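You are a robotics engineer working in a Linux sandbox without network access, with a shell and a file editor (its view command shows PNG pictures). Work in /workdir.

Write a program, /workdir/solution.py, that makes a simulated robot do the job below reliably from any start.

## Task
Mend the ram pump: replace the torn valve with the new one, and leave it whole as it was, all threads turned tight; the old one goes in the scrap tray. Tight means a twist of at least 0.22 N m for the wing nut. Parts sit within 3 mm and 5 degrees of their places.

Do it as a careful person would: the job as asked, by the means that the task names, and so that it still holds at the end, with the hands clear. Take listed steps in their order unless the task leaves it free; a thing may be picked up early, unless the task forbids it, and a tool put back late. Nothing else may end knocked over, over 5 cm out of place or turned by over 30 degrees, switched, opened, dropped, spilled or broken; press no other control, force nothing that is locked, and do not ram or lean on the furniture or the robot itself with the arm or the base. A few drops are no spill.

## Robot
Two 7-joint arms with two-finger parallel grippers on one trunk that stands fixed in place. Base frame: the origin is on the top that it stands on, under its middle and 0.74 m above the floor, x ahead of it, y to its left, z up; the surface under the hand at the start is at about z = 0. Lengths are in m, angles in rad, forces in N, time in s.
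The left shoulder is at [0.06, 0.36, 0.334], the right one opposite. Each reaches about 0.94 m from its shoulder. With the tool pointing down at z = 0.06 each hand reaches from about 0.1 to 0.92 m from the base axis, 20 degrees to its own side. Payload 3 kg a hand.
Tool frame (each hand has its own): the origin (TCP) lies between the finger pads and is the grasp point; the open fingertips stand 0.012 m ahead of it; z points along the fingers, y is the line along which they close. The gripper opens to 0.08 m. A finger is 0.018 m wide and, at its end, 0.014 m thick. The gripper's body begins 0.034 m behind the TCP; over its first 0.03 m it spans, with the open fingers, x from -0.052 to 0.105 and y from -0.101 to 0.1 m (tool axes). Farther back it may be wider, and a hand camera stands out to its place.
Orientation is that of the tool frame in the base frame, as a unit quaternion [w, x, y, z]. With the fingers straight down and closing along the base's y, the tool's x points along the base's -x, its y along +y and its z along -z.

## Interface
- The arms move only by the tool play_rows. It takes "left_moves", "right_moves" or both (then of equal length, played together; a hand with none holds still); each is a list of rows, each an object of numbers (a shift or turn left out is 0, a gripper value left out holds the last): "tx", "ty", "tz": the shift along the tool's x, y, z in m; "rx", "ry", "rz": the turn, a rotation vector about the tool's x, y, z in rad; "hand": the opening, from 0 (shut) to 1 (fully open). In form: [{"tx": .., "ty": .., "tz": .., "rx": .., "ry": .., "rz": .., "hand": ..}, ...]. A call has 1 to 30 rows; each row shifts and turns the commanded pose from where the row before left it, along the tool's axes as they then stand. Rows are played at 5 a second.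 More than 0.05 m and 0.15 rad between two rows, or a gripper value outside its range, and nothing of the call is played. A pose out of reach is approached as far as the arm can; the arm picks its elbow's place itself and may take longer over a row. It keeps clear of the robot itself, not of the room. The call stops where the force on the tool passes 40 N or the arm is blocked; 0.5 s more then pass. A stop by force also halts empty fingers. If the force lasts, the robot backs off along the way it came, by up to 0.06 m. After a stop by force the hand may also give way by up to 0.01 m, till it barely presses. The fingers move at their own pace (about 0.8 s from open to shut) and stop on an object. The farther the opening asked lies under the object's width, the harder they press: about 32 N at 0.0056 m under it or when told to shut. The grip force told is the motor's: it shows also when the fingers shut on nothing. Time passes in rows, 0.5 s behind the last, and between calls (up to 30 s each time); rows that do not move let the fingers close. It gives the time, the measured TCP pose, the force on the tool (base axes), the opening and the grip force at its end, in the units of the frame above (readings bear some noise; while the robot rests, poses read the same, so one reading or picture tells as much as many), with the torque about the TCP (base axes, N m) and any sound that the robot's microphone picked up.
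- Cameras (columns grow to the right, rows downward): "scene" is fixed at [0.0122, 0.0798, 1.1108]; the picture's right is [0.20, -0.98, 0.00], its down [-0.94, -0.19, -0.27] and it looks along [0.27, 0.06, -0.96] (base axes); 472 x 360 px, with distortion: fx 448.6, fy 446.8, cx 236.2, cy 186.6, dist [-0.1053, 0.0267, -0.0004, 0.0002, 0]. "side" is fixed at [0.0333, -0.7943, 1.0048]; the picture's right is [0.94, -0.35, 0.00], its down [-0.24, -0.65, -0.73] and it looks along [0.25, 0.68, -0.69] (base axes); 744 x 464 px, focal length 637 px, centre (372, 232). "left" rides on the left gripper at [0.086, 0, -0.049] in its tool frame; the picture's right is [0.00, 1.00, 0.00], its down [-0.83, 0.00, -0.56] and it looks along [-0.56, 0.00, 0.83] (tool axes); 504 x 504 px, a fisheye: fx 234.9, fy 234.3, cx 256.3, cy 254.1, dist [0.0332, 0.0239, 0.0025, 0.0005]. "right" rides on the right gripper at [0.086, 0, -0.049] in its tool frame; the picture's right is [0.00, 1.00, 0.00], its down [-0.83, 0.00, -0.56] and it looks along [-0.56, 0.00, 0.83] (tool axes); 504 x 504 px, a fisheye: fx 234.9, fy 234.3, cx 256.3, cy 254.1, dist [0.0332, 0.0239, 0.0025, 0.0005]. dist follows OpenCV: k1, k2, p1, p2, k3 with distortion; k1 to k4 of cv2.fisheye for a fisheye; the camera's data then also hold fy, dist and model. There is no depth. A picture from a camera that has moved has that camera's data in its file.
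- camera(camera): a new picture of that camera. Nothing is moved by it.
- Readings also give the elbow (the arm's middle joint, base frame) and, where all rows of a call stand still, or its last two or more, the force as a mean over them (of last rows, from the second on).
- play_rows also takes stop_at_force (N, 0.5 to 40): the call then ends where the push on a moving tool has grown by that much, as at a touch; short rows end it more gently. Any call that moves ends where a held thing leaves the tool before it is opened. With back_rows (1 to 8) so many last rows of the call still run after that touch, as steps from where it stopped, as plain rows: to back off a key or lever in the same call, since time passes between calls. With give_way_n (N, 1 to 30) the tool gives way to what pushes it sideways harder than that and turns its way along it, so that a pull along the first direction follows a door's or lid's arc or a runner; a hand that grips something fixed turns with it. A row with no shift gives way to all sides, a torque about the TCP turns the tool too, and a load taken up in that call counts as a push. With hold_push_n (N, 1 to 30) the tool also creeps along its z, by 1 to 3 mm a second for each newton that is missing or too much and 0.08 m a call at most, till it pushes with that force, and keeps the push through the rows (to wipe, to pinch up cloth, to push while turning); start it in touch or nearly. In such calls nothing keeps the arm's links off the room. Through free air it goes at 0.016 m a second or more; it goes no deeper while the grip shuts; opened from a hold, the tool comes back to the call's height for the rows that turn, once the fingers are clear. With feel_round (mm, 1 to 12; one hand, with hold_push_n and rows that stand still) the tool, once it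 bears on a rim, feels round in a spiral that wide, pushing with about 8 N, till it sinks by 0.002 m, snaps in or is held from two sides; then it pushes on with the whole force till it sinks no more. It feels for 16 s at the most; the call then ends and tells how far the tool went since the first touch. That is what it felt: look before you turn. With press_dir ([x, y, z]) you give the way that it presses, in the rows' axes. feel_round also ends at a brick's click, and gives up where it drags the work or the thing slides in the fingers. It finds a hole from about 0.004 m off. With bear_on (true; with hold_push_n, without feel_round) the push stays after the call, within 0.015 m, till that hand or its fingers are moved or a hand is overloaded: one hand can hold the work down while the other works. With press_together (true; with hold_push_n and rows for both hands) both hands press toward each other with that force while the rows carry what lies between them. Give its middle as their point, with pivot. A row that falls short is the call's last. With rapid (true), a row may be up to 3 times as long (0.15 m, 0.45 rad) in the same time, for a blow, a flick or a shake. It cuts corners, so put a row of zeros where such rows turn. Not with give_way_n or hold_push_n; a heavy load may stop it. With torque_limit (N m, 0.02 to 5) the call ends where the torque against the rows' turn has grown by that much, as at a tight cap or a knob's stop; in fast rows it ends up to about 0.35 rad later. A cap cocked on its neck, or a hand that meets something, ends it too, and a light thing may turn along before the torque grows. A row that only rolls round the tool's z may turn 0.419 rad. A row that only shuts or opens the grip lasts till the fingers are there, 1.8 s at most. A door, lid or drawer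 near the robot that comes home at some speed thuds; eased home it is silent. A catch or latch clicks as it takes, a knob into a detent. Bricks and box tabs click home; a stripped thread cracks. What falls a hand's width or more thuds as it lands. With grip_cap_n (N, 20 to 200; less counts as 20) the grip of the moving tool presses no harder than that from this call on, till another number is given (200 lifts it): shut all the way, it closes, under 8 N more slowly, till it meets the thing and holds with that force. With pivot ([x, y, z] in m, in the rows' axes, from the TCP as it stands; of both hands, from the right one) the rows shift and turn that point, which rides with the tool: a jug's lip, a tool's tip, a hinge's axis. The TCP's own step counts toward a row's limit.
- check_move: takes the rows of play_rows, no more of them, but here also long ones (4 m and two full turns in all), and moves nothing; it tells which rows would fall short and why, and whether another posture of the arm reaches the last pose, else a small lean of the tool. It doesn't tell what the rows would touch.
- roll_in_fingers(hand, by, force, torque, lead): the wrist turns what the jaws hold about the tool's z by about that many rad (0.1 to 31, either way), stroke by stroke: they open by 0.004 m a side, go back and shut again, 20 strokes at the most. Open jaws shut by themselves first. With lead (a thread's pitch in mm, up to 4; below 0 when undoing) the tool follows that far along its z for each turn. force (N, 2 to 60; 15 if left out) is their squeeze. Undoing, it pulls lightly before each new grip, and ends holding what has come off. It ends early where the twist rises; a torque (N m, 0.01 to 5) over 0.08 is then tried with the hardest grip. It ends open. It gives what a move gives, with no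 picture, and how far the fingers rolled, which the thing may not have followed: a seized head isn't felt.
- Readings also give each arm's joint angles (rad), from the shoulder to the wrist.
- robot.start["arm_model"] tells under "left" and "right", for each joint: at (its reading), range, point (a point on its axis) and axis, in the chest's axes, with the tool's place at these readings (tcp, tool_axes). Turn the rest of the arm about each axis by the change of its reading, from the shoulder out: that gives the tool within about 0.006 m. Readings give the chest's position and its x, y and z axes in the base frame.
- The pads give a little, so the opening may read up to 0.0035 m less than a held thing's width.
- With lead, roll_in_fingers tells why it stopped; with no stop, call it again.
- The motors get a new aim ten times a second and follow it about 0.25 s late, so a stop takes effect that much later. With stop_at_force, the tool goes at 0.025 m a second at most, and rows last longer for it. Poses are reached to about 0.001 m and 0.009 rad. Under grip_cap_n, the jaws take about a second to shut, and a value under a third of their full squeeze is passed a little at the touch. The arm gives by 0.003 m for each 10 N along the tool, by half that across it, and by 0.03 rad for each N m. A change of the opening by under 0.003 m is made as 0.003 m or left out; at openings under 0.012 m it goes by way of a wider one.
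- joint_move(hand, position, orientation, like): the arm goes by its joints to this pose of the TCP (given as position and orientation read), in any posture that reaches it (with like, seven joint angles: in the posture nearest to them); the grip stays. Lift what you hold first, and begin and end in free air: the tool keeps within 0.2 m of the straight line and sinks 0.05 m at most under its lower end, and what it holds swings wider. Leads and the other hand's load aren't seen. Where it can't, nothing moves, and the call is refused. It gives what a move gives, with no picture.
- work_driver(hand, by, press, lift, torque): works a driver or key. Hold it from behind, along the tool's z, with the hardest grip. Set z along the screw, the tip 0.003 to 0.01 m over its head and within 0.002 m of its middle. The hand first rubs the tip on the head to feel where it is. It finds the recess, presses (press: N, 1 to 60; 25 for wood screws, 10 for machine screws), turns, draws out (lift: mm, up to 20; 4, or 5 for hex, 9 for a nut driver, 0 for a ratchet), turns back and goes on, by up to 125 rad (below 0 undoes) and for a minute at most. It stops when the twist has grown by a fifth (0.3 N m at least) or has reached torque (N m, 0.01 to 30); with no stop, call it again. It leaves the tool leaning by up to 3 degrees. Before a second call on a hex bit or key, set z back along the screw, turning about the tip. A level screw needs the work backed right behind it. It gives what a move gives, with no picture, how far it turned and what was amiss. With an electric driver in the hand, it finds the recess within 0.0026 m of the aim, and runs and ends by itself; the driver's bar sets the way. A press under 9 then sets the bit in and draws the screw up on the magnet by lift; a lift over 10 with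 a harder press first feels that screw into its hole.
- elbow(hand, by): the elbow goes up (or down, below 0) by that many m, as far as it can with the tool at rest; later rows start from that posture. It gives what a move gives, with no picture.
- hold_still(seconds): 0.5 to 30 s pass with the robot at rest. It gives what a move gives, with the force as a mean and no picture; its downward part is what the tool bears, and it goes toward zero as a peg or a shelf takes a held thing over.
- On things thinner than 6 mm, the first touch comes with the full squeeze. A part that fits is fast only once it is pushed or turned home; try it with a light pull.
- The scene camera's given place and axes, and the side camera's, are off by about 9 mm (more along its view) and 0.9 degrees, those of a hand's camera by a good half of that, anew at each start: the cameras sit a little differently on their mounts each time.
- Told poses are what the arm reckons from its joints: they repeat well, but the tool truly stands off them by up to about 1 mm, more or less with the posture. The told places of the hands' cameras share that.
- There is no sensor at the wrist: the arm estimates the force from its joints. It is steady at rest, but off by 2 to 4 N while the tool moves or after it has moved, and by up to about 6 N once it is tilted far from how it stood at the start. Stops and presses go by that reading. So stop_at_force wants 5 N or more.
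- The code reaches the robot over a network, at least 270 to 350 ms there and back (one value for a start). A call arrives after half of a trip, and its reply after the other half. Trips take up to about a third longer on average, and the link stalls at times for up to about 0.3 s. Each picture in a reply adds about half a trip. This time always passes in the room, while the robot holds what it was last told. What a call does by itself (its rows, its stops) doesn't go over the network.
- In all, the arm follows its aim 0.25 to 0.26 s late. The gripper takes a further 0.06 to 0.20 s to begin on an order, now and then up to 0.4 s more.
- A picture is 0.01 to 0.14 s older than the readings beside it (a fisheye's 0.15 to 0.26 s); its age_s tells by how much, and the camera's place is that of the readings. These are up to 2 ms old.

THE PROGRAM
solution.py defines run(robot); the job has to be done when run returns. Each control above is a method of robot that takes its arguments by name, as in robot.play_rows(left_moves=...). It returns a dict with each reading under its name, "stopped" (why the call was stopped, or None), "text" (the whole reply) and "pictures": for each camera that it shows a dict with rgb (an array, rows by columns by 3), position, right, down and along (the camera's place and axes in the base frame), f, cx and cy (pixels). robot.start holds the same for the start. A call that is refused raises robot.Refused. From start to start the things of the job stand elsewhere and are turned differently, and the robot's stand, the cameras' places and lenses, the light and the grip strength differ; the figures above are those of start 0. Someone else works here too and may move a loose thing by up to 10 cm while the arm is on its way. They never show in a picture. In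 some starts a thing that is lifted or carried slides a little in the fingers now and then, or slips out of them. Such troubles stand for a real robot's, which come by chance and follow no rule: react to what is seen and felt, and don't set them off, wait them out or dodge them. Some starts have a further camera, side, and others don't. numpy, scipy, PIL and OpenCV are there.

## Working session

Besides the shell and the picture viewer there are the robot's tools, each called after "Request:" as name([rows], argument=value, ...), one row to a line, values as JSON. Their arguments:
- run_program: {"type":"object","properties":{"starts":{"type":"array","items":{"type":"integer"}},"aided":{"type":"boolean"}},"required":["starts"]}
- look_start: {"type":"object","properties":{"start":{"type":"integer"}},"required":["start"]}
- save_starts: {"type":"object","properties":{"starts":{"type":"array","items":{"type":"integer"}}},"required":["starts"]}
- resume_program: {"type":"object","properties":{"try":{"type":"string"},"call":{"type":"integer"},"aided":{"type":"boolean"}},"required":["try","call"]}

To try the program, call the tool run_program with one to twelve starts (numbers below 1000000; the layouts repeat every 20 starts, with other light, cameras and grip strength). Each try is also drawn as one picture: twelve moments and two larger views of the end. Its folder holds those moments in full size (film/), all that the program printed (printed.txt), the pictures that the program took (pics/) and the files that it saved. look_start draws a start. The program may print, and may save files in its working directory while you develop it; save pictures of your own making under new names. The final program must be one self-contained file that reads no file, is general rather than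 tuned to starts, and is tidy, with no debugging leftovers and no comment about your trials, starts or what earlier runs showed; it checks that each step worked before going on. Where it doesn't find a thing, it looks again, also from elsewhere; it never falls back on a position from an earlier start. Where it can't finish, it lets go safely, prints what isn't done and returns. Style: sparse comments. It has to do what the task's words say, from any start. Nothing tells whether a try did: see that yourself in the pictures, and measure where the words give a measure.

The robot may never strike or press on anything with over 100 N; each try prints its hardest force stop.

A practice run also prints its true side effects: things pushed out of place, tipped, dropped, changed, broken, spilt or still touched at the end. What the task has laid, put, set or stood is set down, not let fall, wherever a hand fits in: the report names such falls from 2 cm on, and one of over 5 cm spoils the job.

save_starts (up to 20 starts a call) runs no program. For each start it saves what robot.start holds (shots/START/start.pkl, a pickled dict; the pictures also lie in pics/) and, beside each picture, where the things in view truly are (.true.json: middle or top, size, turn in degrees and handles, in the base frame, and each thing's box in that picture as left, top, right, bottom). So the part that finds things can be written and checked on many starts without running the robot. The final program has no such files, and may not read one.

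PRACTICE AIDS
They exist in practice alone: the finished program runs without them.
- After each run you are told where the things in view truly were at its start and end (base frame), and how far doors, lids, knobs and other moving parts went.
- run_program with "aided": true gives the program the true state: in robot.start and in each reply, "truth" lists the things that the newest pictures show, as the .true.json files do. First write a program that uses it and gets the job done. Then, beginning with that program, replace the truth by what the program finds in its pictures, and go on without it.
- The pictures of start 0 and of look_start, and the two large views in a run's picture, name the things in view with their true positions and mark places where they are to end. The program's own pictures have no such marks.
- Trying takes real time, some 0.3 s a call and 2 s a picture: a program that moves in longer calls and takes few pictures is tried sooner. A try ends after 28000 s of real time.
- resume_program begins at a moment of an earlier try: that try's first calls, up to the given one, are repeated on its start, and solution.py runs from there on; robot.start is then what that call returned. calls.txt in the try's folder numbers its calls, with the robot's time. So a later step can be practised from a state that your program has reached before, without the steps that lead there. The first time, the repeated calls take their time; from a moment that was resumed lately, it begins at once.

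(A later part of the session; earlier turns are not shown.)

View /workdir/runs/040_start154/film.png

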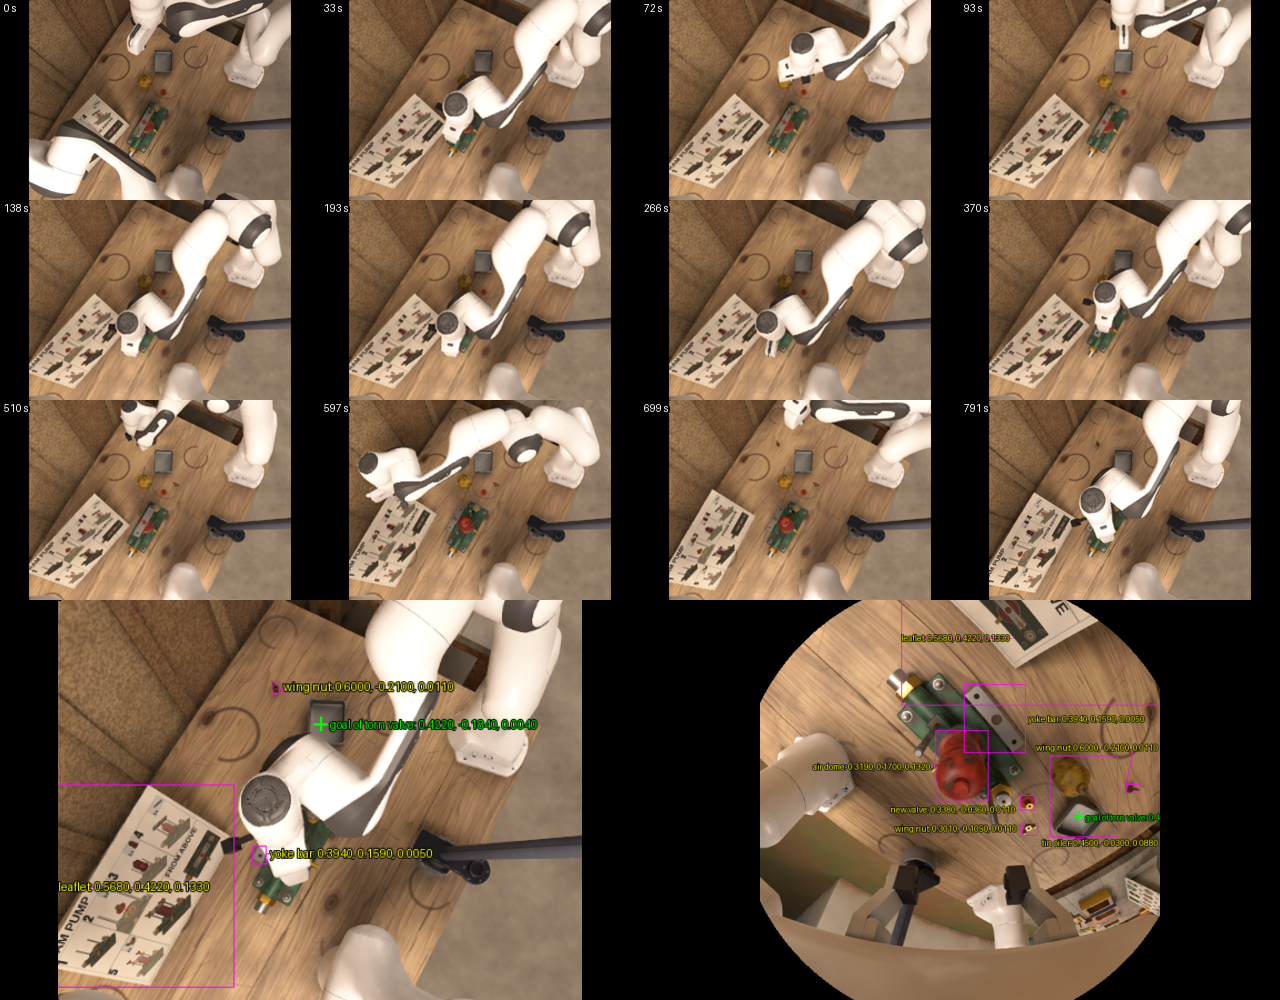

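```bash
cd /workdir && wc -l src/*.py && cat src/h_job.py
```

```text
   86 src/a_head.py
  116 src/b_shapes.py
  201 src/c_vision.py
  151 src/d_arm.py
   83 src/e_bench.py
   54 src/f_parts.py
  291 src/g_bench.py
  530 src/h_job.py
  123 src/z_dev.py
 1635 total


# ---------------------------------------------------------------- the job

LEAD = 1.25 * MM / (2 * np.pi)
TIGHT = 0.6
GOOD = 2
YAWS = np.arange(0, 360, 15) * DEG
AIMS = np.array([(0, 0, 0), (-1.5, 0, 0), (1.5, 0, 0), (-3, 0, 0), (0, 1.5, 0), (0, -1.5, 0)]) * MM
LEANS = np.array([0, 15, -15, 30, -24, 42, 52]) * DEG


def tips_at(p, yaw, lean):
    """The tool pose whose fingertips reach down to p."""
    return tool_at(p + (12 * np.cos(lean) + 9 * abs(np.sin(lean))) * MM * UP, yaw, lean)


class Job(Bench):
    scrapped = tight = False

    # ---- taking things

    def holding(self, part):
        return self.arm.width > 0.4 * part.grip.span and self.arm.read('grip_force') > 2

    def check_hold(self, part):
        """Measures how the part lies in the fingers, and whether that is straight enough to fit it."""
        view = self.arm.look()
        if not self.holding(part):
            raise Trouble(f'the {part.name} is not in the hand')
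        shape, tool = part.shape, view.tool
        if part.soft:
            squash = inv(part.held[:3, :3]) @ np.diag([1, min(1, view.width / part.grip.span), 1]) @ part.held[:3, :3]
            shape = Shape([c @ squash for c in shape.solids], [(c @ squash, n) for c, n in shape.lines])
        T = refine([view], shape, tool @ part.held, (0.2, 0.5, 0.3, 0.1, 0.3, 0.1), about=tool)
        support = match([view], shape, T)[0]
        pitched = [tool @ frame(turn=(0, a * DEG, 0)) @ part.held for a in range(-48, 49, 8)]
        # In one picture a slide along the fingers looks much like a shift across them, and is far likelier.
        for across, gain in ((0, 0.03), (9, 0.1)):
            slid, better = search([view], shape, pitched, (grid(1.5, across, 0, 12) + 0.006 * UP) @ tool[:3, :3].T,
                                  lambda T: refine([view], shape, T, (0.2 + across / 7, 0.3, 1.5, 0.3, 3, 1), about=tool))
            alike = norm((slid - T)[:3, 3]) < 1.8 * MM and tilt(inv(T) @ slid) < 4 * DEG
            if better > max(support + gain + 0.05 * alike, SURE):
                T, support = slid, better
        if support > SURE:
            part.held = inv(tool) @ T
        off = apply(part.held, part.grips[0].height * UP)
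        part.straight = (support > SURE and part.grip is part.grips[0] and tilt(DOWN @ part.held) < 3 * DEG
                         and abs(off[0]) < 3 * MM and abs(off[2]) < 5 * MM)

    def close_on(self, part):
        """Shuts the fingers. Only the part's own standing grip has a sure width."""
        arm, span = self.arm, part.grip.span
        proper = part.grip is part.grips[0]
        arm.grip(0)
        if not (0.55 * span if proper else 4 * MM) < arm.width < span + 4 * MM:
            raise Trouble(f'the fingers missed the {part.name}')
        if not proper:
            part.grip = part.grip._replace(span=arm.width)

    def take(self, part):
        part.held, part.state, part.fittings = inv(self.arm.pose) @ part.pose, HELD, 0
        part.held[1, 3] = -part.grip.height * part.held[1, 2]

    def grasp(self, part, T):
        if self.arm.touch(T, 8, 3 * MM) and self.arm.miss(T) > 2 * MM:
            raise Trouble(f'the fingers met something at the {part.name}')
        self.arm.move(T, within=0.4 * MM)
        self.close_on(part)

    def pump_yaw(self, part):
        """The hand's yaw for this part: clear of the studs, and easy on the wrist."""
        if part in self.nuts:
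            return self.arm.easy_yaw(part.home[:3, 3]) + 90 * DEG
        yaw = heading(self.pump) - (0 if part is self.yoke else 35 * DEG)
        easy = self.arm.easy_yaw(self.pump[:3, 3])
        return easy + wrap(yaw - easy, np.pi)

    def take_off(self, part):
        arm, part.grip = self.arm, part.grips[0]
        if part in self.nuts:
            self.unscrew(part)
        else:
            T = tool_at(apply(part.pose, part.grip.height * UP), self.pump_yaw(part))
            arm.grip(part.grip.opening)
            self.travel(shifted(T, 0.035 * UP), within=0.5 * MM)
            self.grasp(part, T)
        self.take(part)
        arm.rise(part.lead + 0.012, step=0.005)
        self.check_hold(part)

    def holds(self, part, pose):
        """Ways to grip the part squarely, as it stands or lies. Those that get the job on have a drawback under GOOD."""
        axis, lying = pose[:3, 2], tilt(pose) > 35 * DEG
        grip, points = part.grips[-1]._replace() if lying else part.grips[0], part.points(pose)
        ground = max(points[:, 2].min(), self.table) + 1.3 * MM
        if abs(axis[2]) < np.cos(35 * DEG):
            yaws = np.arctan2(axis[1], axis[0]) + np.array([0, np.pi])
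        else:
            yaws = YAWS if part.across is None else heading(pose) + part.across * DEG + np.array([0, np.pi])
        for yaw, lean, slide in itertools.product(yaws, LEANS, part.slides):
            contact = apply(pose, grip.height * UP + slide)
            T = tips_at(np.r_[contact[:2], max(contact[2] - 0.012, ground)], yaw, lean)
            held, inside = inv(T) @ pose, apply(inv(T), points)
            if inside[abs(inside[:, 0] - 0.03) < 0.08, 2].min() < -0.0325:
                continue
            if lying:
                # The hand can lean farther with its camera up than down to stand the part up.
                most = (LEANS.max() if held[0, 2] > 0 else -LEANS.min()) + (0 if part.small else 20 * DEG)
                left = max(tilt(DOWN @ held) - most, 0)
                drawback = 2 * left if left < part.topple else GOOD + 2 * max(left - part.rests[0, 0] + 15 * DEG, 0)
            else:
                drawback = 0 if part.last_hold is None else 0.4 * min(norm(rotvec(inv(held) @ part.last_hold)), 1)
                drawback += GOOD * (lean != 0)
            yield Option(T, grip, drawback + GOOD * slide.any())

    def good_hold(self, part, pose, tries):
        return self.choose([option for option in self.holds(part, pose) if option.drawback < GOOD], part, tries)

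    def pinches(self, part):
        """Ways to get a small part between the fingers anyhow."""
        points, height = part.points(), 7 * MM
        for yaw, lean, lift in itertools.product(YAWS, LEANS, (1.3 * MM, 6 * MM)):
            across, middle = np.array([-np.sin(yaw), np.cos(yaw), 0]), apply(part.pose, height * UP)
            reach = (points - middle) @ across
            middle += across * (reach.max() + reach.min()) / 2
            T = tips_at(np.r_[middle[:2], max(points[:, 2].min(), self.table) + lift], yaw, lean)
            yield Option(T, Grip(height, np.ptp(reach), np.ptp(reach) + 0.01), GOOD + 1 + 150 * lift)

    def pick_up(self, part):
        arm, views = self.arm, []
        option = (self.good_hold(part, part.pose, 20)
                  or self.choose([*self.holds(part, part.pose), *(self.pinches(part) if part.small else ())], part))
        part.misses += 1
        if option is None or part.misses % 4 == 0:
            return self.drag(part)
        hold, part.grip = inv(part.pose) @ option.pose, option.grip
        arm.grip(part.grip.opening)
        self.travel(option.pose @ frame((0, 0, -0.1)))
        for back in (0.1, 0.045):
            arm.move(part.pose @ hold @ frame((0, 0, -back)))
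            views.append(arm.look())
            self.confirm(part, views)
        self.grasp(part, part.pose @ hold)
        self.take(part)
        arm.rise(0.025, step=0.005)
        self.check_hold(part)
        part.misses = 0

    def drag(self, part):
        """Draws a part toward the open with the fingertips."""
        arm, points = self.arm, part.points()
        part.mishaps += 1
        middle = foot(points)
        spots = self.room(part).way(middle, next(self.parking(part, middle))[0], self.too_near)
        out = (spots[:4][-1] - middle + [MM, 0, 0]) * [1, 1, 0]
        out /= norm(out)
        options = []
        for behind in (0.6, 0.3, 0):
            spot = middle + behind * out * min(((points - middle) @ out).min(), -0.0) * (part is self.dome)
            spot[2] = points[apart(points, spot) < apart(points, spot).min() + 0.008, 2].max()
            for yaw, lean in itertools.product(YAWS, LEANS):
                T = tips_at(spot, yaw, lean)
                tips = apply(T, finger_points(0))
                T = shifted(T, spot - foot(tips[tips[:, 2] < spot[2] + 0.1 * MM]))
                options.append(Option(T, Grip(0, 0, 0), -behind))
        option = self.choose(options, part)
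        if option is None or part.misses > 12:
            raise Stuck(f'the hand cannot get at the {part.name}')
        arm.grip(0)
        self.travel(shifted(option.pose, 0.015 * UP))
        part.lose(np.r_[(middle + 0.07 * out)[:2], self.table])
        arm.touch(shifted(option.pose, -0.012 * UP), 6, 1.5 * MM)
        rows = arm.rows(arm.path(arm.pose, [shifted(arm.pose, 0.07 * out)], 3 * MM))
        arm.play(rows, hold_push_n=7, press_dir=list(-arm.pose[2, :3]))
        arm.rise(0.04)
        arm.grip(FULL_OPENING)

    # ---- putting things down

    def upright(self, part, place, yaw):
        """The tool pose that stands the held part at this place with the hand at this yaw."""
        T = tool_at((0, 0, 0), yaw)
        T = frame(turn=swing((T @ part.held)[:3, 2], UP)) @ T
        return shifted(T, place - (T @ part.held)[:3, 3])

    def underside(self, part, T):
        low = foot(part.points(T @ part.held))
        low[2] = min(low[2], apply(T, finger_points(self.arm.width))[:, 2].min())
        return low

    def stances(self, part, place):
        """Tool poses that bring the held part down on this place."""
        for yaw in YAWS:
            for T in [self.upright(part, place, yaw)] + [tool_at(place, yaw, lean) for lean in LEANS]:
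                yield shifted(T, place - self.underside(part, T))

    def parking(self, part, start):
        """Free places with room for the hand and an open way to them, each with its cost."""
        room, others = self.room(part), [p for p in (*self.known(part), self.tray) if p.pose is not None and not p.on_pump]
        heights = room.heights.copy()
        if self.tray in others:
            heights[footprint(self.tray.points())] = 0.028
        if part is not self.dome and self.dome.on_pump:
            heights[apart(CELLS, next(self.parking(self.dome, self.pump[:3, 3]))[0]) < self.dome.radius] = 0.124
        reach, (x, y, _) = apart(NODES, self.arm.shoulder), NODES.T
        wrist = NODES + (self.arm.shoulder - NODES) * 0.088 / (reach[:, None] + MM)
        lacks = [want - distance(heights > height)[cell(P)] for want, height, P in
                 ((part.radius + 0.035, 0.006, NODES), (0.09, 0.04, NODES), (0.135, 0.14, wrist))]
        lack = np.max(lacks + [0.13 - apart(NODES, other.pose[:3, 3]) for other in others if part is self.dome], axis=0)
        cost = 40 * lack.clip(0) + 6 * (lack + 0.04).clip(0) + 0.3 * room.ways(start, self.too_near)[0] + self.off_pump(NODES)
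        cost[(reach < 0.33) | (reach > 0.78) | (x < 0.17) | (y < -0.42) | self.too_near[cell(NODES)]] = np.inf
        for _ in range(4):
            place = NODES[cost.argmin()]
            yield place + self.table * UP, cost.min()
            cost[apart(NODES, place) < 0.1] = np.inf

    def let_go(self, part, state):
        part.pose, part.last_hold, part.held, part.state = self.arm.pose @ part.held, part.held, None, state
        self.arm.grip(part.grip.opening)

    def set_down(self, part, goal):
        arm, ground = self.arm, self.underside(part, goal)[2]
        self.check_hold(part)
        goal = shifted(goal, (ground - self.underside(part, goal)[2]) * UP)
        arm.touch(shifted(goal, 4 * MM * UP), 6, 3 * MM)
        for _ in range(2):
            arm.touch(shifted(goal, -0.008 * UP), 6, MM)
            if self.underside(part, arm.pose)[2] < ground + 3 * MM:
                break
        self.let_go(part, ASTRAY)
        arm.back_off(0.05)
        part.pose = frame((*part.pose[:2, 3], ground), heading(part.pose) * UP)

    def park(self, part):
        """Sets the part down where it can be gripped well; what cannot be brought upright is laid on its side."""
        def stands(T):
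            return tilt(T @ part.held) < part.topple

        def drawback(T):
            angle = tilt(T @ part.held)
            return 6 * angle if stands(T) else 8 + 6 * abs(angle - part.rests[0, 0])

        def sound(option):
            pose = option.pose @ part.held
            if stands(option.pose):
                pose = frame((*pose[:2, 3], self.table), heading(pose) * UP)
            return part.straight and tilt(option.pose @ DOWN) < 3 * DEG or self.good_hold(part, pose, 3)
        options = [Option(T, part.grip, drawback(T) + cost) for place, cost in self.parking(part, self.arm.pose[:3, 3])
                   for T in self.stances(part, place)]
        option = self.choose(options, part, accept=sound) or self.choose(options, part)
        if option is None:
            raise Trouble(f'there is no place for the {part.name}')
        upright = stands(option.pose)
        self.travel(shifted(option.pose, 0.03 * UP))
        self.set_down(part, option.pose)
        if upright:
            self.confirm(part, [self.arm.look()])
            part.state, part.mishaps = PARKED, 0
        else:
            part.lose(part.pose[:3, 3])

    def discard(self, part):
        tray = self.tray
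        if tray.state == LOST:
            self.hunt(tray)
        option = self.choose([Option(T, part.grip, 4 * abs(x)) for x in (0, -0.025, 0.025)
                              for T in self.stances(part, apply(tray.pose, (x, 0, 0.004)))], part)
        if option is None:
            raise Trouble('there is no room for the hand at the scrap tray')
        hold = inv(tray.pose) @ option.pose
        for height in (0.07, 0.04):
            self.travel(shifted(tray.pose @ hold, height * UP))
            self.confirm(tray, [self.arm.look()])
        self.set_down(part, tray.pose @ hold)
        place = part.pose[:3, 3]
        part.pose = self.locate(part, [self.arm.look(), *self.circle(place, 0.12)], place)
        if part.pose is None or (abs(apply(inv(tray.pose), foot(part.points()))) > [0.055, 0.04, 0.01]).any():
            part.lose(place)
            raise Trouble(f'the {part.name} is not in the tray')
        self.scrapped = True

    def lower_home(self, part):
        """Brings the held part onto its pin, ring or studs, as far down as it slides. Each try aims a little differently."""
        arm, aim = self.arm, frame(AIMS[part.tries % len(AIMS)])
        place = part.home[:3, 3] + (7.5 * MM * UP if part in self.nuts else 0)

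        def goal(height):
            return self.upright(part, place + height * UP, self.pump_yaw(part)) @ aim

        def short():
            return arm.pose[2, 3] - goal(0)[2, 3]
        self.travel(goal(part.lead + 0.012), within=0.5 * MM)
        self.check_hold(part)
        if not part.straight:
            raise Trouble(f'the {part.name} has slid in the fingers')
        part.tries += 1
        arm.move(goal(part.lead + 0.003), within=0.25 * MM)
        touched = arm.touch(goal(-0.006), 7, 1.5 * MM)
        if short() > 1.5 * MM:
            arm.play([{}] * 5, hold_push_n=8, feel_round=3)
        self.check_hold(part)
        if not touched or short() > (1.8 if part in self.nuts else 2.5) * MM:
            raise Trouble(f'the {part.name} did not go home')

    def fit(self, part):
        part.fittings += 1
        if not part.straight or part.fittings > 2:
            return self.park(part)
        self.lower_home(part)
        if part in self.nuts:
            return self.screw(part)
        self.let_go(part, PERCHED)
        self.arm.rise(0.04, step=0.02)
        self.seen_in_place(part, [self.arm.look()])

    def seen_in_place(self, part, views):
        part.pose = part.home
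        self.confirm(part, views)
        if apart(part.pose[:3, 3], part.home[:3, 3]) > 2.5 * MM:
            part.lose()
            raise Trouble(f'the {part.name} is off its place')
        part.pose, part.state, part.mishaps = part.home, SEATED, 0

    # ---- the wing nuts

    def see_nut(self, nut, spread=15):
        """Measures the turn of a nut on its stud, and returns its height. Its pose keeps a running mean of that."""
        view = self.arm.look()
        poses = [nut.pose @ spin(a * DEG) for a in np.arange(-spread, spread + 1, 5)]
        T, support = search([view], NUT, poses, grid(0.5, 0, 0, 2),
                            lambda T: refine([view], NUT, T, (0.1, 0.1, 1, 0, 0, 4)), blur=1, tries=2)
        if support < SURE:
            nut.lose()
            raise Trouble('a wing nut is not on its stud')
        z = nut.pose[2, 3] + LEAD * wrap(heading(T) - heading(nut.pose), np.pi)
        nut.pose = frame((*nut.home[:2, 3], z + 0.2 * (T[2, 3] - z)), heading(T) * UP)
        return T[2, 3] - nut.home[2, 3]

    def roll(self, angle, pace=0.4):
        n = int(abs(angle) / pace) + 1
        return [dict(rz=float(-angle / n))] * n

    def face_nut(self, nut, way, across):
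        """Turns the open hand to a yaw from which it can turn the nut this way; returns how far it can."""
        arm = self.arm
        easy = arm.easy_yaw(nut.home[:3, 3])
        yaw = easy - way * 65 * DEG + wrap(heading(nut.pose) + across - easy + way * 65 * DEG, np.pi)
        if abs(yaw - arm.split(arm.pose)[6]) > 8 * DEG:
            arm.must(self.roll(yaw - arm.split(arm.pose)[6]))
        arm.move(tool_at(nut.pose[:3, 3] + nut.grip.height * UP, yaw), within=0.8 * MM)
        return easy + way * 90 * DEG - yaw

    def stroke(self, nut, way):
        turn = self.face_nut(nut, way, 90 * DEG)
        self.close_on(nut)
        self.turn_held(nut, turn)

    def turn_held(self, nut, turn, press=0.0):
        self.arm.must([dict(tz=float(press - LEAD * turn / 2))] + self.roll(turn))
        nut.pose = shifted(nut.pose @ spin(turn), LEAD * turn * UP)

    def is_free(self):
        z = self.arm.pose[2, 3]
        self.arm.must([dict(tz=-3 * MM)])
        return self.arm.pose[2, 3] - z > 1.6 * MM

    def wrench(self, nut, turn, torque):
        """Turns the nut by its hub; where that slips, the wings bear on the fingers. Tells whether the torque came up."""
        arm, way = self.arm, np.sign(turn)
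        room = self.face_nut(nut, way, 0)
        arm.grip(0)
        if abs(arm.width - 0.016) > 3 * MM:
            raise Trouble('the fingers missed a wing nut')
        start = arm.split(arm.pose)[6]
        stopped = arm.play(self.roll(way * min(abs(turn), abs(room)), 0.11), torque_limit=torque)
        turned = arm.split(arm.pose)[6] - start
        nut.pose = shifted(nut.pose @ spin(turned), LEAD * turned * UP)
        arm.grip(nut.grip.opening)
        self.face_nut(nut, way, 90 * DEG)
        return 'torque' in (stopped or '')

    def reach_nut(self, nut):
        arm, nut.grip = self.arm, nut.grips[0]
        arm.grip(nut.grip.opening)
        easy = arm.easy_yaw(nut.home[:3, 3])
        self.travel(tool_at(nut.home[:3, 3] + 0.06 * UP, easy + wrap(heading(nut.pose) + 90 * DEG - easy, np.pi)))
        height = self.see_nut(nut, 90)
        arm.move(tool_at(nut.pose[:3, 3] + nut.grip.height * UP, arm.split(arm.pose)[6]), step=0.015)
        return height

    def unscrew(self, nut):
        nut.state, self.tight = PERCHED, False
        if self.reach_nut(nut) < 1 * MM:
            self.wrench(nut, 90 * DEG, 2.5 * TIGHT)
            self.see_nut(nut, 45)
        for _ in range(24):
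            self.face_nut(nut, 1, 90 * DEG)
            height = self.see_nut(nut)
            self.stroke(nut, 1)
            held = inv(self.arm.pose) @ nut.pose
            if height > 4.5 * MM and self.is_free():
                nut.pose = self.arm.pose @ held
                return
            self.arm.grip(nut.grip.opening)
        raise Trouble('a wing nut does not come off')

    def screw(self, nut):
        nut.pose = self.arm.pose @ nut.held
        self.turn_held(nut, -np.pi, 0.5 * MM)
        if self.is_free():
            raise Trouble('a wing nut did not take the thread')
        nut.held, nut.state = None, PERCHED
        for _ in range(24):
            self.arm.grip(nut.grip.opening)
            self.face_nut(nut, -1, 90 * DEG)
            if self.see_nut(nut) < 1 * MM:
                nut.state = SEATED
                return
            self.stroke(nut, -1)
        raise Trouble('a wing nut does not run down')

    def tighten(self):
        """Turns the nuts by turns, keeping the yoke level, until each has twice over stood the torque."""
        pair, tight = sorted(self.nuts, key=lambda nut: -nut.pose[2, 3]), []
        for nut, other in (pair, pair[::-1]) * 10:
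            self.reach_nut(nut)
            ahead = (nut.pose - other.pose)[2, 3] / LEAD
            tight.append(self.wrench(nut, -max(ahead, 0) - 50 * DEG, TIGHT))
            if self.see_nut(nut, 45) > 2 * MM:
                nut.state = PERCHED
                raise Trouble('a wing nut has jammed')
            if tight[-4:] == [True] * 4:
                self.tight = True
                return
        raise Trouble('the wing nuts do not come tight')

    # ---- the whole of it

    def due(self):
        """The part to be dealt with next and what to do with it; whatever belongs above it is parked first."""
        part = next((part for part in self.parts[1:] if part.state != SEATED), None) if self.scrapped else self.torn
        if part is not None and part not in self.nuts:
            for above in self.parts[:max(1, self.parts.index(part)):-1]:
                if above.state != PARKED:
                    return above, self.park
        return part, self.discard if part is self.torn else self.fit

    def retrieve(self, part):
        """Finds a lost part. One that stands well to hand may stay where it is."""
        self.hunt(part)
        if part is self.yoke and self.dome.on_pump and not part.on_pump and not self.seen_on_pump(self.dome):
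            self.dome.lose()
        if part.state == ASTRAY and tilt(part.pose) < 3 * DEG and self.good_hold(part, part.pose, 3):
            part.state = PARKED

    def advance(self):
        """Takes the next step; tells whether the job is done."""
        part, deliver = self.due()
        lost = [other for other in self.parts if other.state == LOST]
        if not self.stocked:
            self.take_stock()
        elif self.load:
            (deliver if self.load is part else self.park)(self.load)
        elif lost:
            self.retrieve(lost[0])
        elif part:
            self.unwind()
            (self.take_off if part.on_pump else self.pick_up)(part)
        elif not self.tight:
            self.tighten()
        else:
            views = self.circle(self.pump[:3, 3], 0.27)
            self.seen_in_place(self.dome, views)
            self.seen_in_place(self.yoke, views)
            return True
        return False

    def recover(self):
        """After a mishap: keeps a part that is still in the hand, else backs away to look at things anew."""
        arm, part = self.arm, self.load or self.due()[0]
        if part is not None:
            part.mishaps += 1
            if part.state == HELD and self.holding(part) and not arm.touch(shifted(arm.pose, 0.03 * UP), 15):
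                self.unwind()
                return self.check_hold(part)
            if part.state != LOST:
                place = np.r_[(arm.pose if part.state == HELD else part.pose)[:2, 3], self.table]
                part.lose(place if part.state in (ASTRAY, PARKED) or self.off_pump(place) > 0 else None)
        arm.grip(max(arm.width, part.grip.opening if part and part.grip else 0.056))
        arm.back_off(0.04)

    def mend(self):
        step, mishaps = self.advance, 0
        for _ in range(160):
            try:
                if step():
                    return
                step = self.advance
            except Trouble as trouble:
                print('Trying again:', trouble)
                step, mishaps = self.recover, mishaps + 1
                if mishaps > 40:
                    break
        raise Stuck('too much keeps going wrong')

    def give_up(self):
        try:
            if self.load:
                self.park(self.load)
            self.climb(0.3)
        except (Trouble, Stuck) as trouble:
            print('While letting go:', trouble)
        if not self.scrapped:
            print('Not done: the torn valve is not in the scrap tray')
        for part in self.parts[1:]:
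            if part.state != SEATED:
                print(f'Not done: the {part.name} is {part.state}, not in its place')
        if not self.tight:
            print('Not done: the wing nuts are not tightened')


def run(robot):
    job = Job(robot)
    try:
        job.mend()
        print('The pump is mended.')
    except (Trouble, Stuck) as trouble:
        print('Giving up:', trouble)
        job.give_up()
```

```bash
cd /workdir && cat src/g_bench.py
```

```text
# ---------------------------------------------------------------- finding things and getting about

SURE = 0.42
SURVEY = (((0.32, -0.22, 0.42), 0), ((0.28, 0.08, 0.42), 0), ((0.40, 0.12, 0.42), 170), ((0.42, -0.20, 0.42), 170))
SURVEY_SHIFTS = ((0, 0, 0), (0.08, 0.05, 0.02), (0.03, -0.08, -0.03))
REST, MIDDLE = (0.36, 0.60, 0.50), (0.26, -0.04)
WALL, TALL = 0.43, 0.285
TRUNK = 0.14  # higher up, the arm itself keeps clear of the trunk
MARGINS = np.array([24, 18, 12, 6, 3]) * MM


class Bench:
    def __init__(self, robot):
        self.arm, self.idle = Arm(robot, 'right'), Arm(robot, 'left')
        self.nuts = [wing_nut(), wing_nut()]
        self.yoke = Part('yoke', YOKE, 'grey', (8, 40), [(13.5, 30, 50)], [(x, 0, 0) for x in (-56, -30, 30, 56)],
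                         lead=21, across=0)
        self.dome = Part('air dome', DOME, 'red', (30, 50), [(92.5, 57.6, 80), (89, 57.6, 80)], [(0, 0, -25), (0, 0, -55)],
                         lead=6, rests=[(94, 0)], topple=20)
        self.torn, self.fresh = valve('torn valve', 'grey', False), valve('new valve', 'red', True)
        self.tray = Part('scrap tray', TRAY, 'grey', (20, 60), across=0)
        self.parts = [self.torn, self.fresh, self.dome, self.yoke, *self.nuts]
        self.pump = self.fixed = self.first_views = None
        self.table, self.stocked = 0.0, False
        self.too_near = np.minimum(apart(CELLS, self.arm.shoulder), apart(CELLS, self.idle.shoulder)) < 0.25
        self.chance = np.random.default_rng(0)

    @property
    def load(self):
        return next((part for part in self.parts if part.state == HELD), None)

    def known(self, but=None):
        return [part for part in self.parts if part is not but and part.state not in (LOST, HELD)]

    def screens(self, but):
        return [(CASTING, self.pump)] + [(part.shape, part.pose) for part in self.known(but)]

    def off_pump(self, P):
        """The distance from the pump's base plate."""
        return norm(np.maximum(abs(apply(inv(self.pump), P)[..., :2]) - PLATE.max(0)[:2] * MM, 0), axis=-1)

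    def climb(self, height):
        """Takes the hand up to this height: on the spot if it can, else over the middle of the bench."""
        arm = self.arm
        above = shifted(arm.pose, max(height - arm.pose[2, 3], 0) * UP)
        if arm.reaches(above) or self.fixed is None:
            arm.move(above)
        else:
            self.travel(frame((*MIDDLE, height), above[:3, :3]))

    def unwind(self):
        if self.arm.wound_up:
            with contextlib.suppress(Trouble):
                self.climb(NEUTRAL['position'][2])
            if self.arm.pose[2, 3] > 0.4:
                self.arm.go_neutral()

    def survey(self, shift):
        self.unwind()
        self.climb(0.36)
        views = []
        for p, yaw in SURVEY:
            self.arm.move(tool_at(np.add(p, shift), yaw * DEG))
            views.append(self.arm.look())
        return views

    def circle(self, p, height):
        """Views of a place from four sides, from this height or as near as there is room."""
        arm, room, views = self.arm, self.room(), []
        self.unwind()
        p = p + (p - arm.shoulder) * max(0.31 / apart(p, arm.shoulder) - 1, 0)
        p[0] = np.clip(p[0], 0.18, self.pump[0, 3] + WALL - 0.14)
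        side = 1 if arm.split(arm.pose)[6] > arm.easy_yaw(arm.pose[:3, 3]) else -1
        for turn in (120, 40, -40, -120):
            T = tool_at((*p[:2], height), arm.easy_yaw(p) + side * turn * DEG)
            T[2, 3] = max(height, self.headroom(T, room))
            poses = self.route(T, room)
            if poses:
                self.follow(poses)
                views.append(arm.look())
        return views

    def find_pump(self):
        arm = self.arm
        self.idle.move(tool_at(self.idle.pose[:3, 3] + 0.03 * UP, 0), tool_at(REST, 0))
        for shift in SURVEY_SHIFTS:
            views = self.survey(shift)
            self.first_views = self.first_views or views[:]
            find_fingers(views)
            calibrate(views)
            red = share(views, 'red', CELLS[:, :, None] + np.arange(0.09, 0.175, 0.02)[:, None] * UP).mean(2)
            red = ndimage.gaussian_filter(red, 4)
            if red.max() < 0.3:
                continue
            spot = CELLS[np.unravel_index(red.argmax(), red.shape)]
            for z, yaw, opening in ((0.38, 75, 0.08), (0.27, 75, 0.04), (0.27, -15, 0.02), (0.27, -105, 0.06), (0.38, -105, 0.08)):
                arm.move(tool_at(spot + z * UP, arm.easy_yaw(spot) + yaw * DEG))
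                arm.grip(opening)
                views.append(arm.look())
            close = views[-4:-1]
            pump, _ = search(close, PUMP, [frame(spot, a * UP) for a in np.arange(0, 180, 4) * DEG], grid(2, 16, 16, 0),
                             lambda T: refine(close, PUMP, T, (4, 4, 3, 0, 0, 3)), blur=3, tries=2)
            pump = calibrate(views, calibrate(views, pump))
            if match(close, PUMP, pump)[0] > SURE:
                self.pump = max((pump, pump @ spin(np.pi)), key=lambda T: match(views, CASTING, T, [(PUMP, T)], blur=1)[0])
                self.table = pump[2, 3]
                return views
        raise Stuck('the pump was not found')

    def take_stock(self):
        views = self.find_pump()
        places = [(0, SEAT_Z), (0, SEAT_Z), (0, SEAT_Z), (0, YOKE_Z), (STUD_X, NUT_Z), (-STUD_X, NUT_Z)]
        for part, (x, z) in zip(self.parts, places):
            part.home = self.pump @ frame((x * MM, 0, z * MM))
            if part is not self.fresh:
                part.pose, part.state = part.home, SEATED
        self.chart(views)
        for part in (self.fresh, self.tray):
            views = views + self.hunt(part, views)
        self.chart(views)
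        self.stocked = True

    def locate(self, part, views, p):
        """Searches round p for the part in any attitude."""
        screens = self.screens(part)
        shifts = grid(2, 18, 18, 0) if part.small else grid(3, 33, 33, 0)
        if self.off_pump(p) < part.radius:
            shifts = np.vstack([shifts, shifts + PLATE[:, 2].max() * MM * UP])
        T, support = search(views, part.shape, part.resting(p), shifts,
                            lambda T: refine(views, part.shape, T, (3, 3, 3, 4, 4, 4), screens), screens,
                            blur=1.5 if part.small else 3, tries=6)
        if tilt(T) < 6 * DEG and T[2, 3] < self.table + 2.5 * MM:
            T = refine(views, part.shape, frame((*T[:2, 3], self.table), heading(T) * UP), (2, 2, 0, 0, 0, 2), screens)
        taken = any(other.shape is part.shape and norm((other.pose - T)[:3, 3]) < 0.012 for other in self.known(part))
        return T if support > SURE and not taken else None

    def seen_on_pump(self, part):
        """Looks whether the part is on its pin, ring or studs, home or not."""
        views, screens = self.circle(part.home[:3, 3], 0.25), self.screens(part)
        turns = range(0, 180, 10) if part in self.nuts else [0]
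        T, support = search(views, part.shape, [part.home @ spin(a * DEG) for a in turns], grid(1, 3, 3, 16) + 0.015 * UP,
                            lambda T: refine(views, part.shape, T, (1, 1, 2, 2, 2, 3), screens), screens, blur=1)
        if support > SURE:
            home = norm((T - part.home)[:3, 3]) < 1.5 * MM and tilt(T) < 3 * DEG
            part.pose, part.state = T, SEATED if home else PERCHED
        return support > SURE

    def leads(self, part, views):
        """Places where a thing may be: near where it was, where the bench has changed, where its colour shows."""
        height, radius = part.patch
        P, screens = CELLS + height * UP, self.screens(part) + [(PUMP, self.pump)]
        within = (CELLS[..., 0] < self.pump[0, 3] + WALL) & (CELLS[..., 1] > -0.52) & (apart(CELLS, self.arm.shoulder) < 0.88)
        within &= (self.off_pump(CELLS) > 0.02) | (part is not self.tray)
        for base in (self.arm.shoulder, self.idle.shoulder):
            within &= apart(CELLS, base - [0.06, 0, 0]) > 0.15

        def best(votes, n):
            return [p + self.table * UP for p in patches(votes * within, radius)[:n]]
        if views is None:
            here = self.arm.pose[:3, 3]
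            place, part.last_place = part.last_place, None
            if place is not None:
                yield place
            if self.load is not None:
                yield from best(share(self.circle(here, 0.18), part.tint, P, screens) * (apart(CELLS, here) < 0.2), 2)
            views = self.survey(SURVEY_SHIFTS[0])
            yield from best(change(views, self.first_views, P, screens), 5)
            if part.home is not None:
                yield part.home[:3, 3]
        yield from best(share(views, part.tint, P, screens), 4)
        for shift in SURVEY_SHIFTS[1:]:
            yield from best(share(self.survey(shift), part.tint, P, screens), 4)

    def hunt(self, part, views=None):
        """Finds a thing, beginning with the given views. Returns close views of it."""
        if views is None and part.home is not None and self.off_pump(self.arm.pose[:3, 3]) < 0.03 and self.seen_on_pump(part):
            return []
        for p in self.leads(part, views):
            close = self.circle(p, p[2] + 0.14)
            part.pose = self.locate(part, close, p) if close else None
            if part.pose is not None:
                part.state = ASTRAY
                return close
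        raise Stuck(f'the {part.name} was not found')

    def confirm(self, part, views):
        """Checks that a thing lies about where it should, and corrects its place."""
        screens = self.screens(part) + ([(self.load.shape, views[-1].tool @ self.load.held)] if self.load else [])
        T, support = search(views, part.shape, [part.pose], grid(1, 6, 6, 0),
                            lambda T: refine(views, part.shape, T, (2, 2, 0, 0, 0, 3), screens), screens, blur=1, tries=2)
        if support < SURE:
            part.lose(foot(part.points()))
            raise Trouble(f'the {part.name} is not where it should be')
        part.pose = T

    def chart(self, views):
        """Maps whatever stands about besides the loose things."""
        heights = carve(views)
        wall = CELLS[..., 0] - self.pump[0, 3] - WALL
        heights[(self.off_pump(CELLS) < 0.05) | (wall > -0.08) | (CELLS[..., 1] < -0.5)] = 0
        for part in (self.fresh, self.tray):
            if part.pose is not None:
                heights[distance(footprint(part.points())) < 0.018] = 0
        for base in (self.arm.shoulder, self.idle.shoulder):
            heights[apart(CELLS, base) < 0.15] = 0
        layers = [(wall > 0) * TALL, relief([PLATE, *CASTING.solids], self.pump)]
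        grey = share(views, 'grey', CELLS + 0.02 * UP)
        labels, count = ndimage.label(heights > 0.04)
        # Thin or pale tops do not show, so what stands about counts as tall, and what is wide as taller still.
        for blob in (labels == k + 1 for k in range(count)):
            (x, y), radius = cv2.minEnclosingCircle(CELLS[blob][:, :2].astype(np.float32))
            shadow = x < self.pump[0, 3] and heights[blob].max() < 0.14 and grey[blob].mean() > 0.5
            if x < 0.08:
                layers.append(TRUNK * footprint(CELLS[blob]))
            elif not shadow:
                layers.append(TALL * footprint(CELLS[blob]) if radius > 0.06 else 0.19 * (apart(CELLS, (x, y, 0)) < radius))
        self.fixed = np.max(layers, axis=0)

    def room(self, but=None):
        layers = [self.fixed] + [relief(part.shape.solids, part.pose) for part in self.known(but)]
        if self.tray.pose is not None:
            rim = footprint(self.tray.points())
            layers.append((rim ^ ndimage.binary_erosion(rim, iterations=3)) * self.tray.points()[:, 2].max())
        heights = np.max(layers, axis=0)
        return Room(np.where(heights > 0, heights, self.table))

    def headroom(self, T, room):
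        """The height from which on the hand, turned as in T, passes freely with its load."""
        outline = self.arm.outline(T, self.arm.width)
        lowest = self.load.points(T @ self.load.held) if self.load else outline[0]
        return T[2, 3] + max(room.hand_lack(outline, 0.018) + 0.01, room.lack(lowest, 0.009) + 0.012,
                             self.table + 0.035 - lowest[:, 2].min())

    def open_way(self, goal, room):
        """A way over open bench; the hand does not turn over the pump or near a shoulder."""
        arm, here = self.arm, self.arm.pose
        spots = np.vstack([room.way(here[:3, 3], goal[:3, 3], self.too_near)[1:-1], goal[:3, 3]])
        a, b = arm.split(here), arm.split(goal)
        gone = np.cumsum(0.01 + (self.off_pump(spots) > 0.04) * ~self.too_near[cell(spots)])
        return [arm.join(np.r_[spot, (a + t * (b - a))[3:]]) for spot, t in zip(spots, gone / gone[-1])]

    def route(self, goal, room, *then):
        """A low way to the goal that the arm can follow, or None. A load rather takes the open way."""
        here, ways = self.arm.pose, [[goal]]
        if apart(here[:3, 3], goal[:3, 3]) > 0.08:
            ways.insert(0 if self.load else 1, self.open_way(goal, room))
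        if self.too_near[cell(here[:3, 3])] or self.too_near[cell(goal[:3, 3])]:
            ways.append([frame((*MIDDLE, 0), T[:3, :3]) for T in (here, goal)] + [goal])
        for way in ways:
            poses = self.arm.path(here, way, 0.04)
            need = ndimage.maximum_filter1d([self.headroom(T, room) for T in poses], 3)
            need[[0, -1]] = np.maximum(need[[0, -1]], [here[2, 3], goal[2, 3]])
            z = np.minimum(np.maximum.accumulate(need), np.maximum.accumulate(need[::-1])[::-1])
            poses = [shifted(T, (h - T[2, 3]) * UP) for T, h in zip(poses, z)] + [goal]
            if self.arm.reaches(*poses, *then):
                return poses
        return None

    def follow(self, poses, within=2 * MM):
        if poses is None:
            raise Trouble('the arm finds no way')
        first, *across, last = poses
        if self.arm.miss(first) > 2 * MM:
            self.arm.move(first)
        self.arm.move(*across)
        if self.arm.miss(last) > within:
            self.arm.move(last, step=0.025, within=within)

    def travel(self, goal, within=2 * MM):
        self.follow(self.route(goal, self.room()), within)

    def choose(self, options, part, tries=120, accept=lambda option: True):
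        """The best option for which there is room and which the arm reaches, or None. Mishaps shuffle the order."""
        arm, room, rated = self.arm, self.room(part), []
        for option in options:
            T = option.pose
            x = arm.split(T)
            twist = abs(x[6] - arm.easy_yaw(x[:3]))
            outline = [P - np.array([0, 0.015, 0.04, 0.1])[:, None, None] * T[:3, 2] for P in arm.outline(T, option.grip.opening)]
            if twist < 150 * DEG and room.hand_lack(outline, MARGINS[-1]) < 0.5 * MM:
                margin = next(m for m in MARGINS if room.hand_lack(outline, m) < 0.5 * MM)
                gaps = (norm(outline[2].mean(1) - arm.shoulder, axis=1).min() - 0.24,
                        apart(outline[2], self.idle.shoulder).min() - 0.24, apart(outline[1], self.idle.shoulder).min() - 0.11)
                cost = 60 * (MARGINS[0] - margin) - 40 * np.minimum(gaps, 0).sum() + norm(x[3:6]) + 0.05 * twist ** 2
                rated.append((cost + option.drawback + self.chance.uniform(0, 0.4 * part.mishaps), option))
        for _, option in sorted(rated, key=lambda pair: pair[0])[:tries]:
            if accept(option) and self.route(option.pose, room, option.pose @ frame((0, 0, -0.1))):
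                return option
        return None
```

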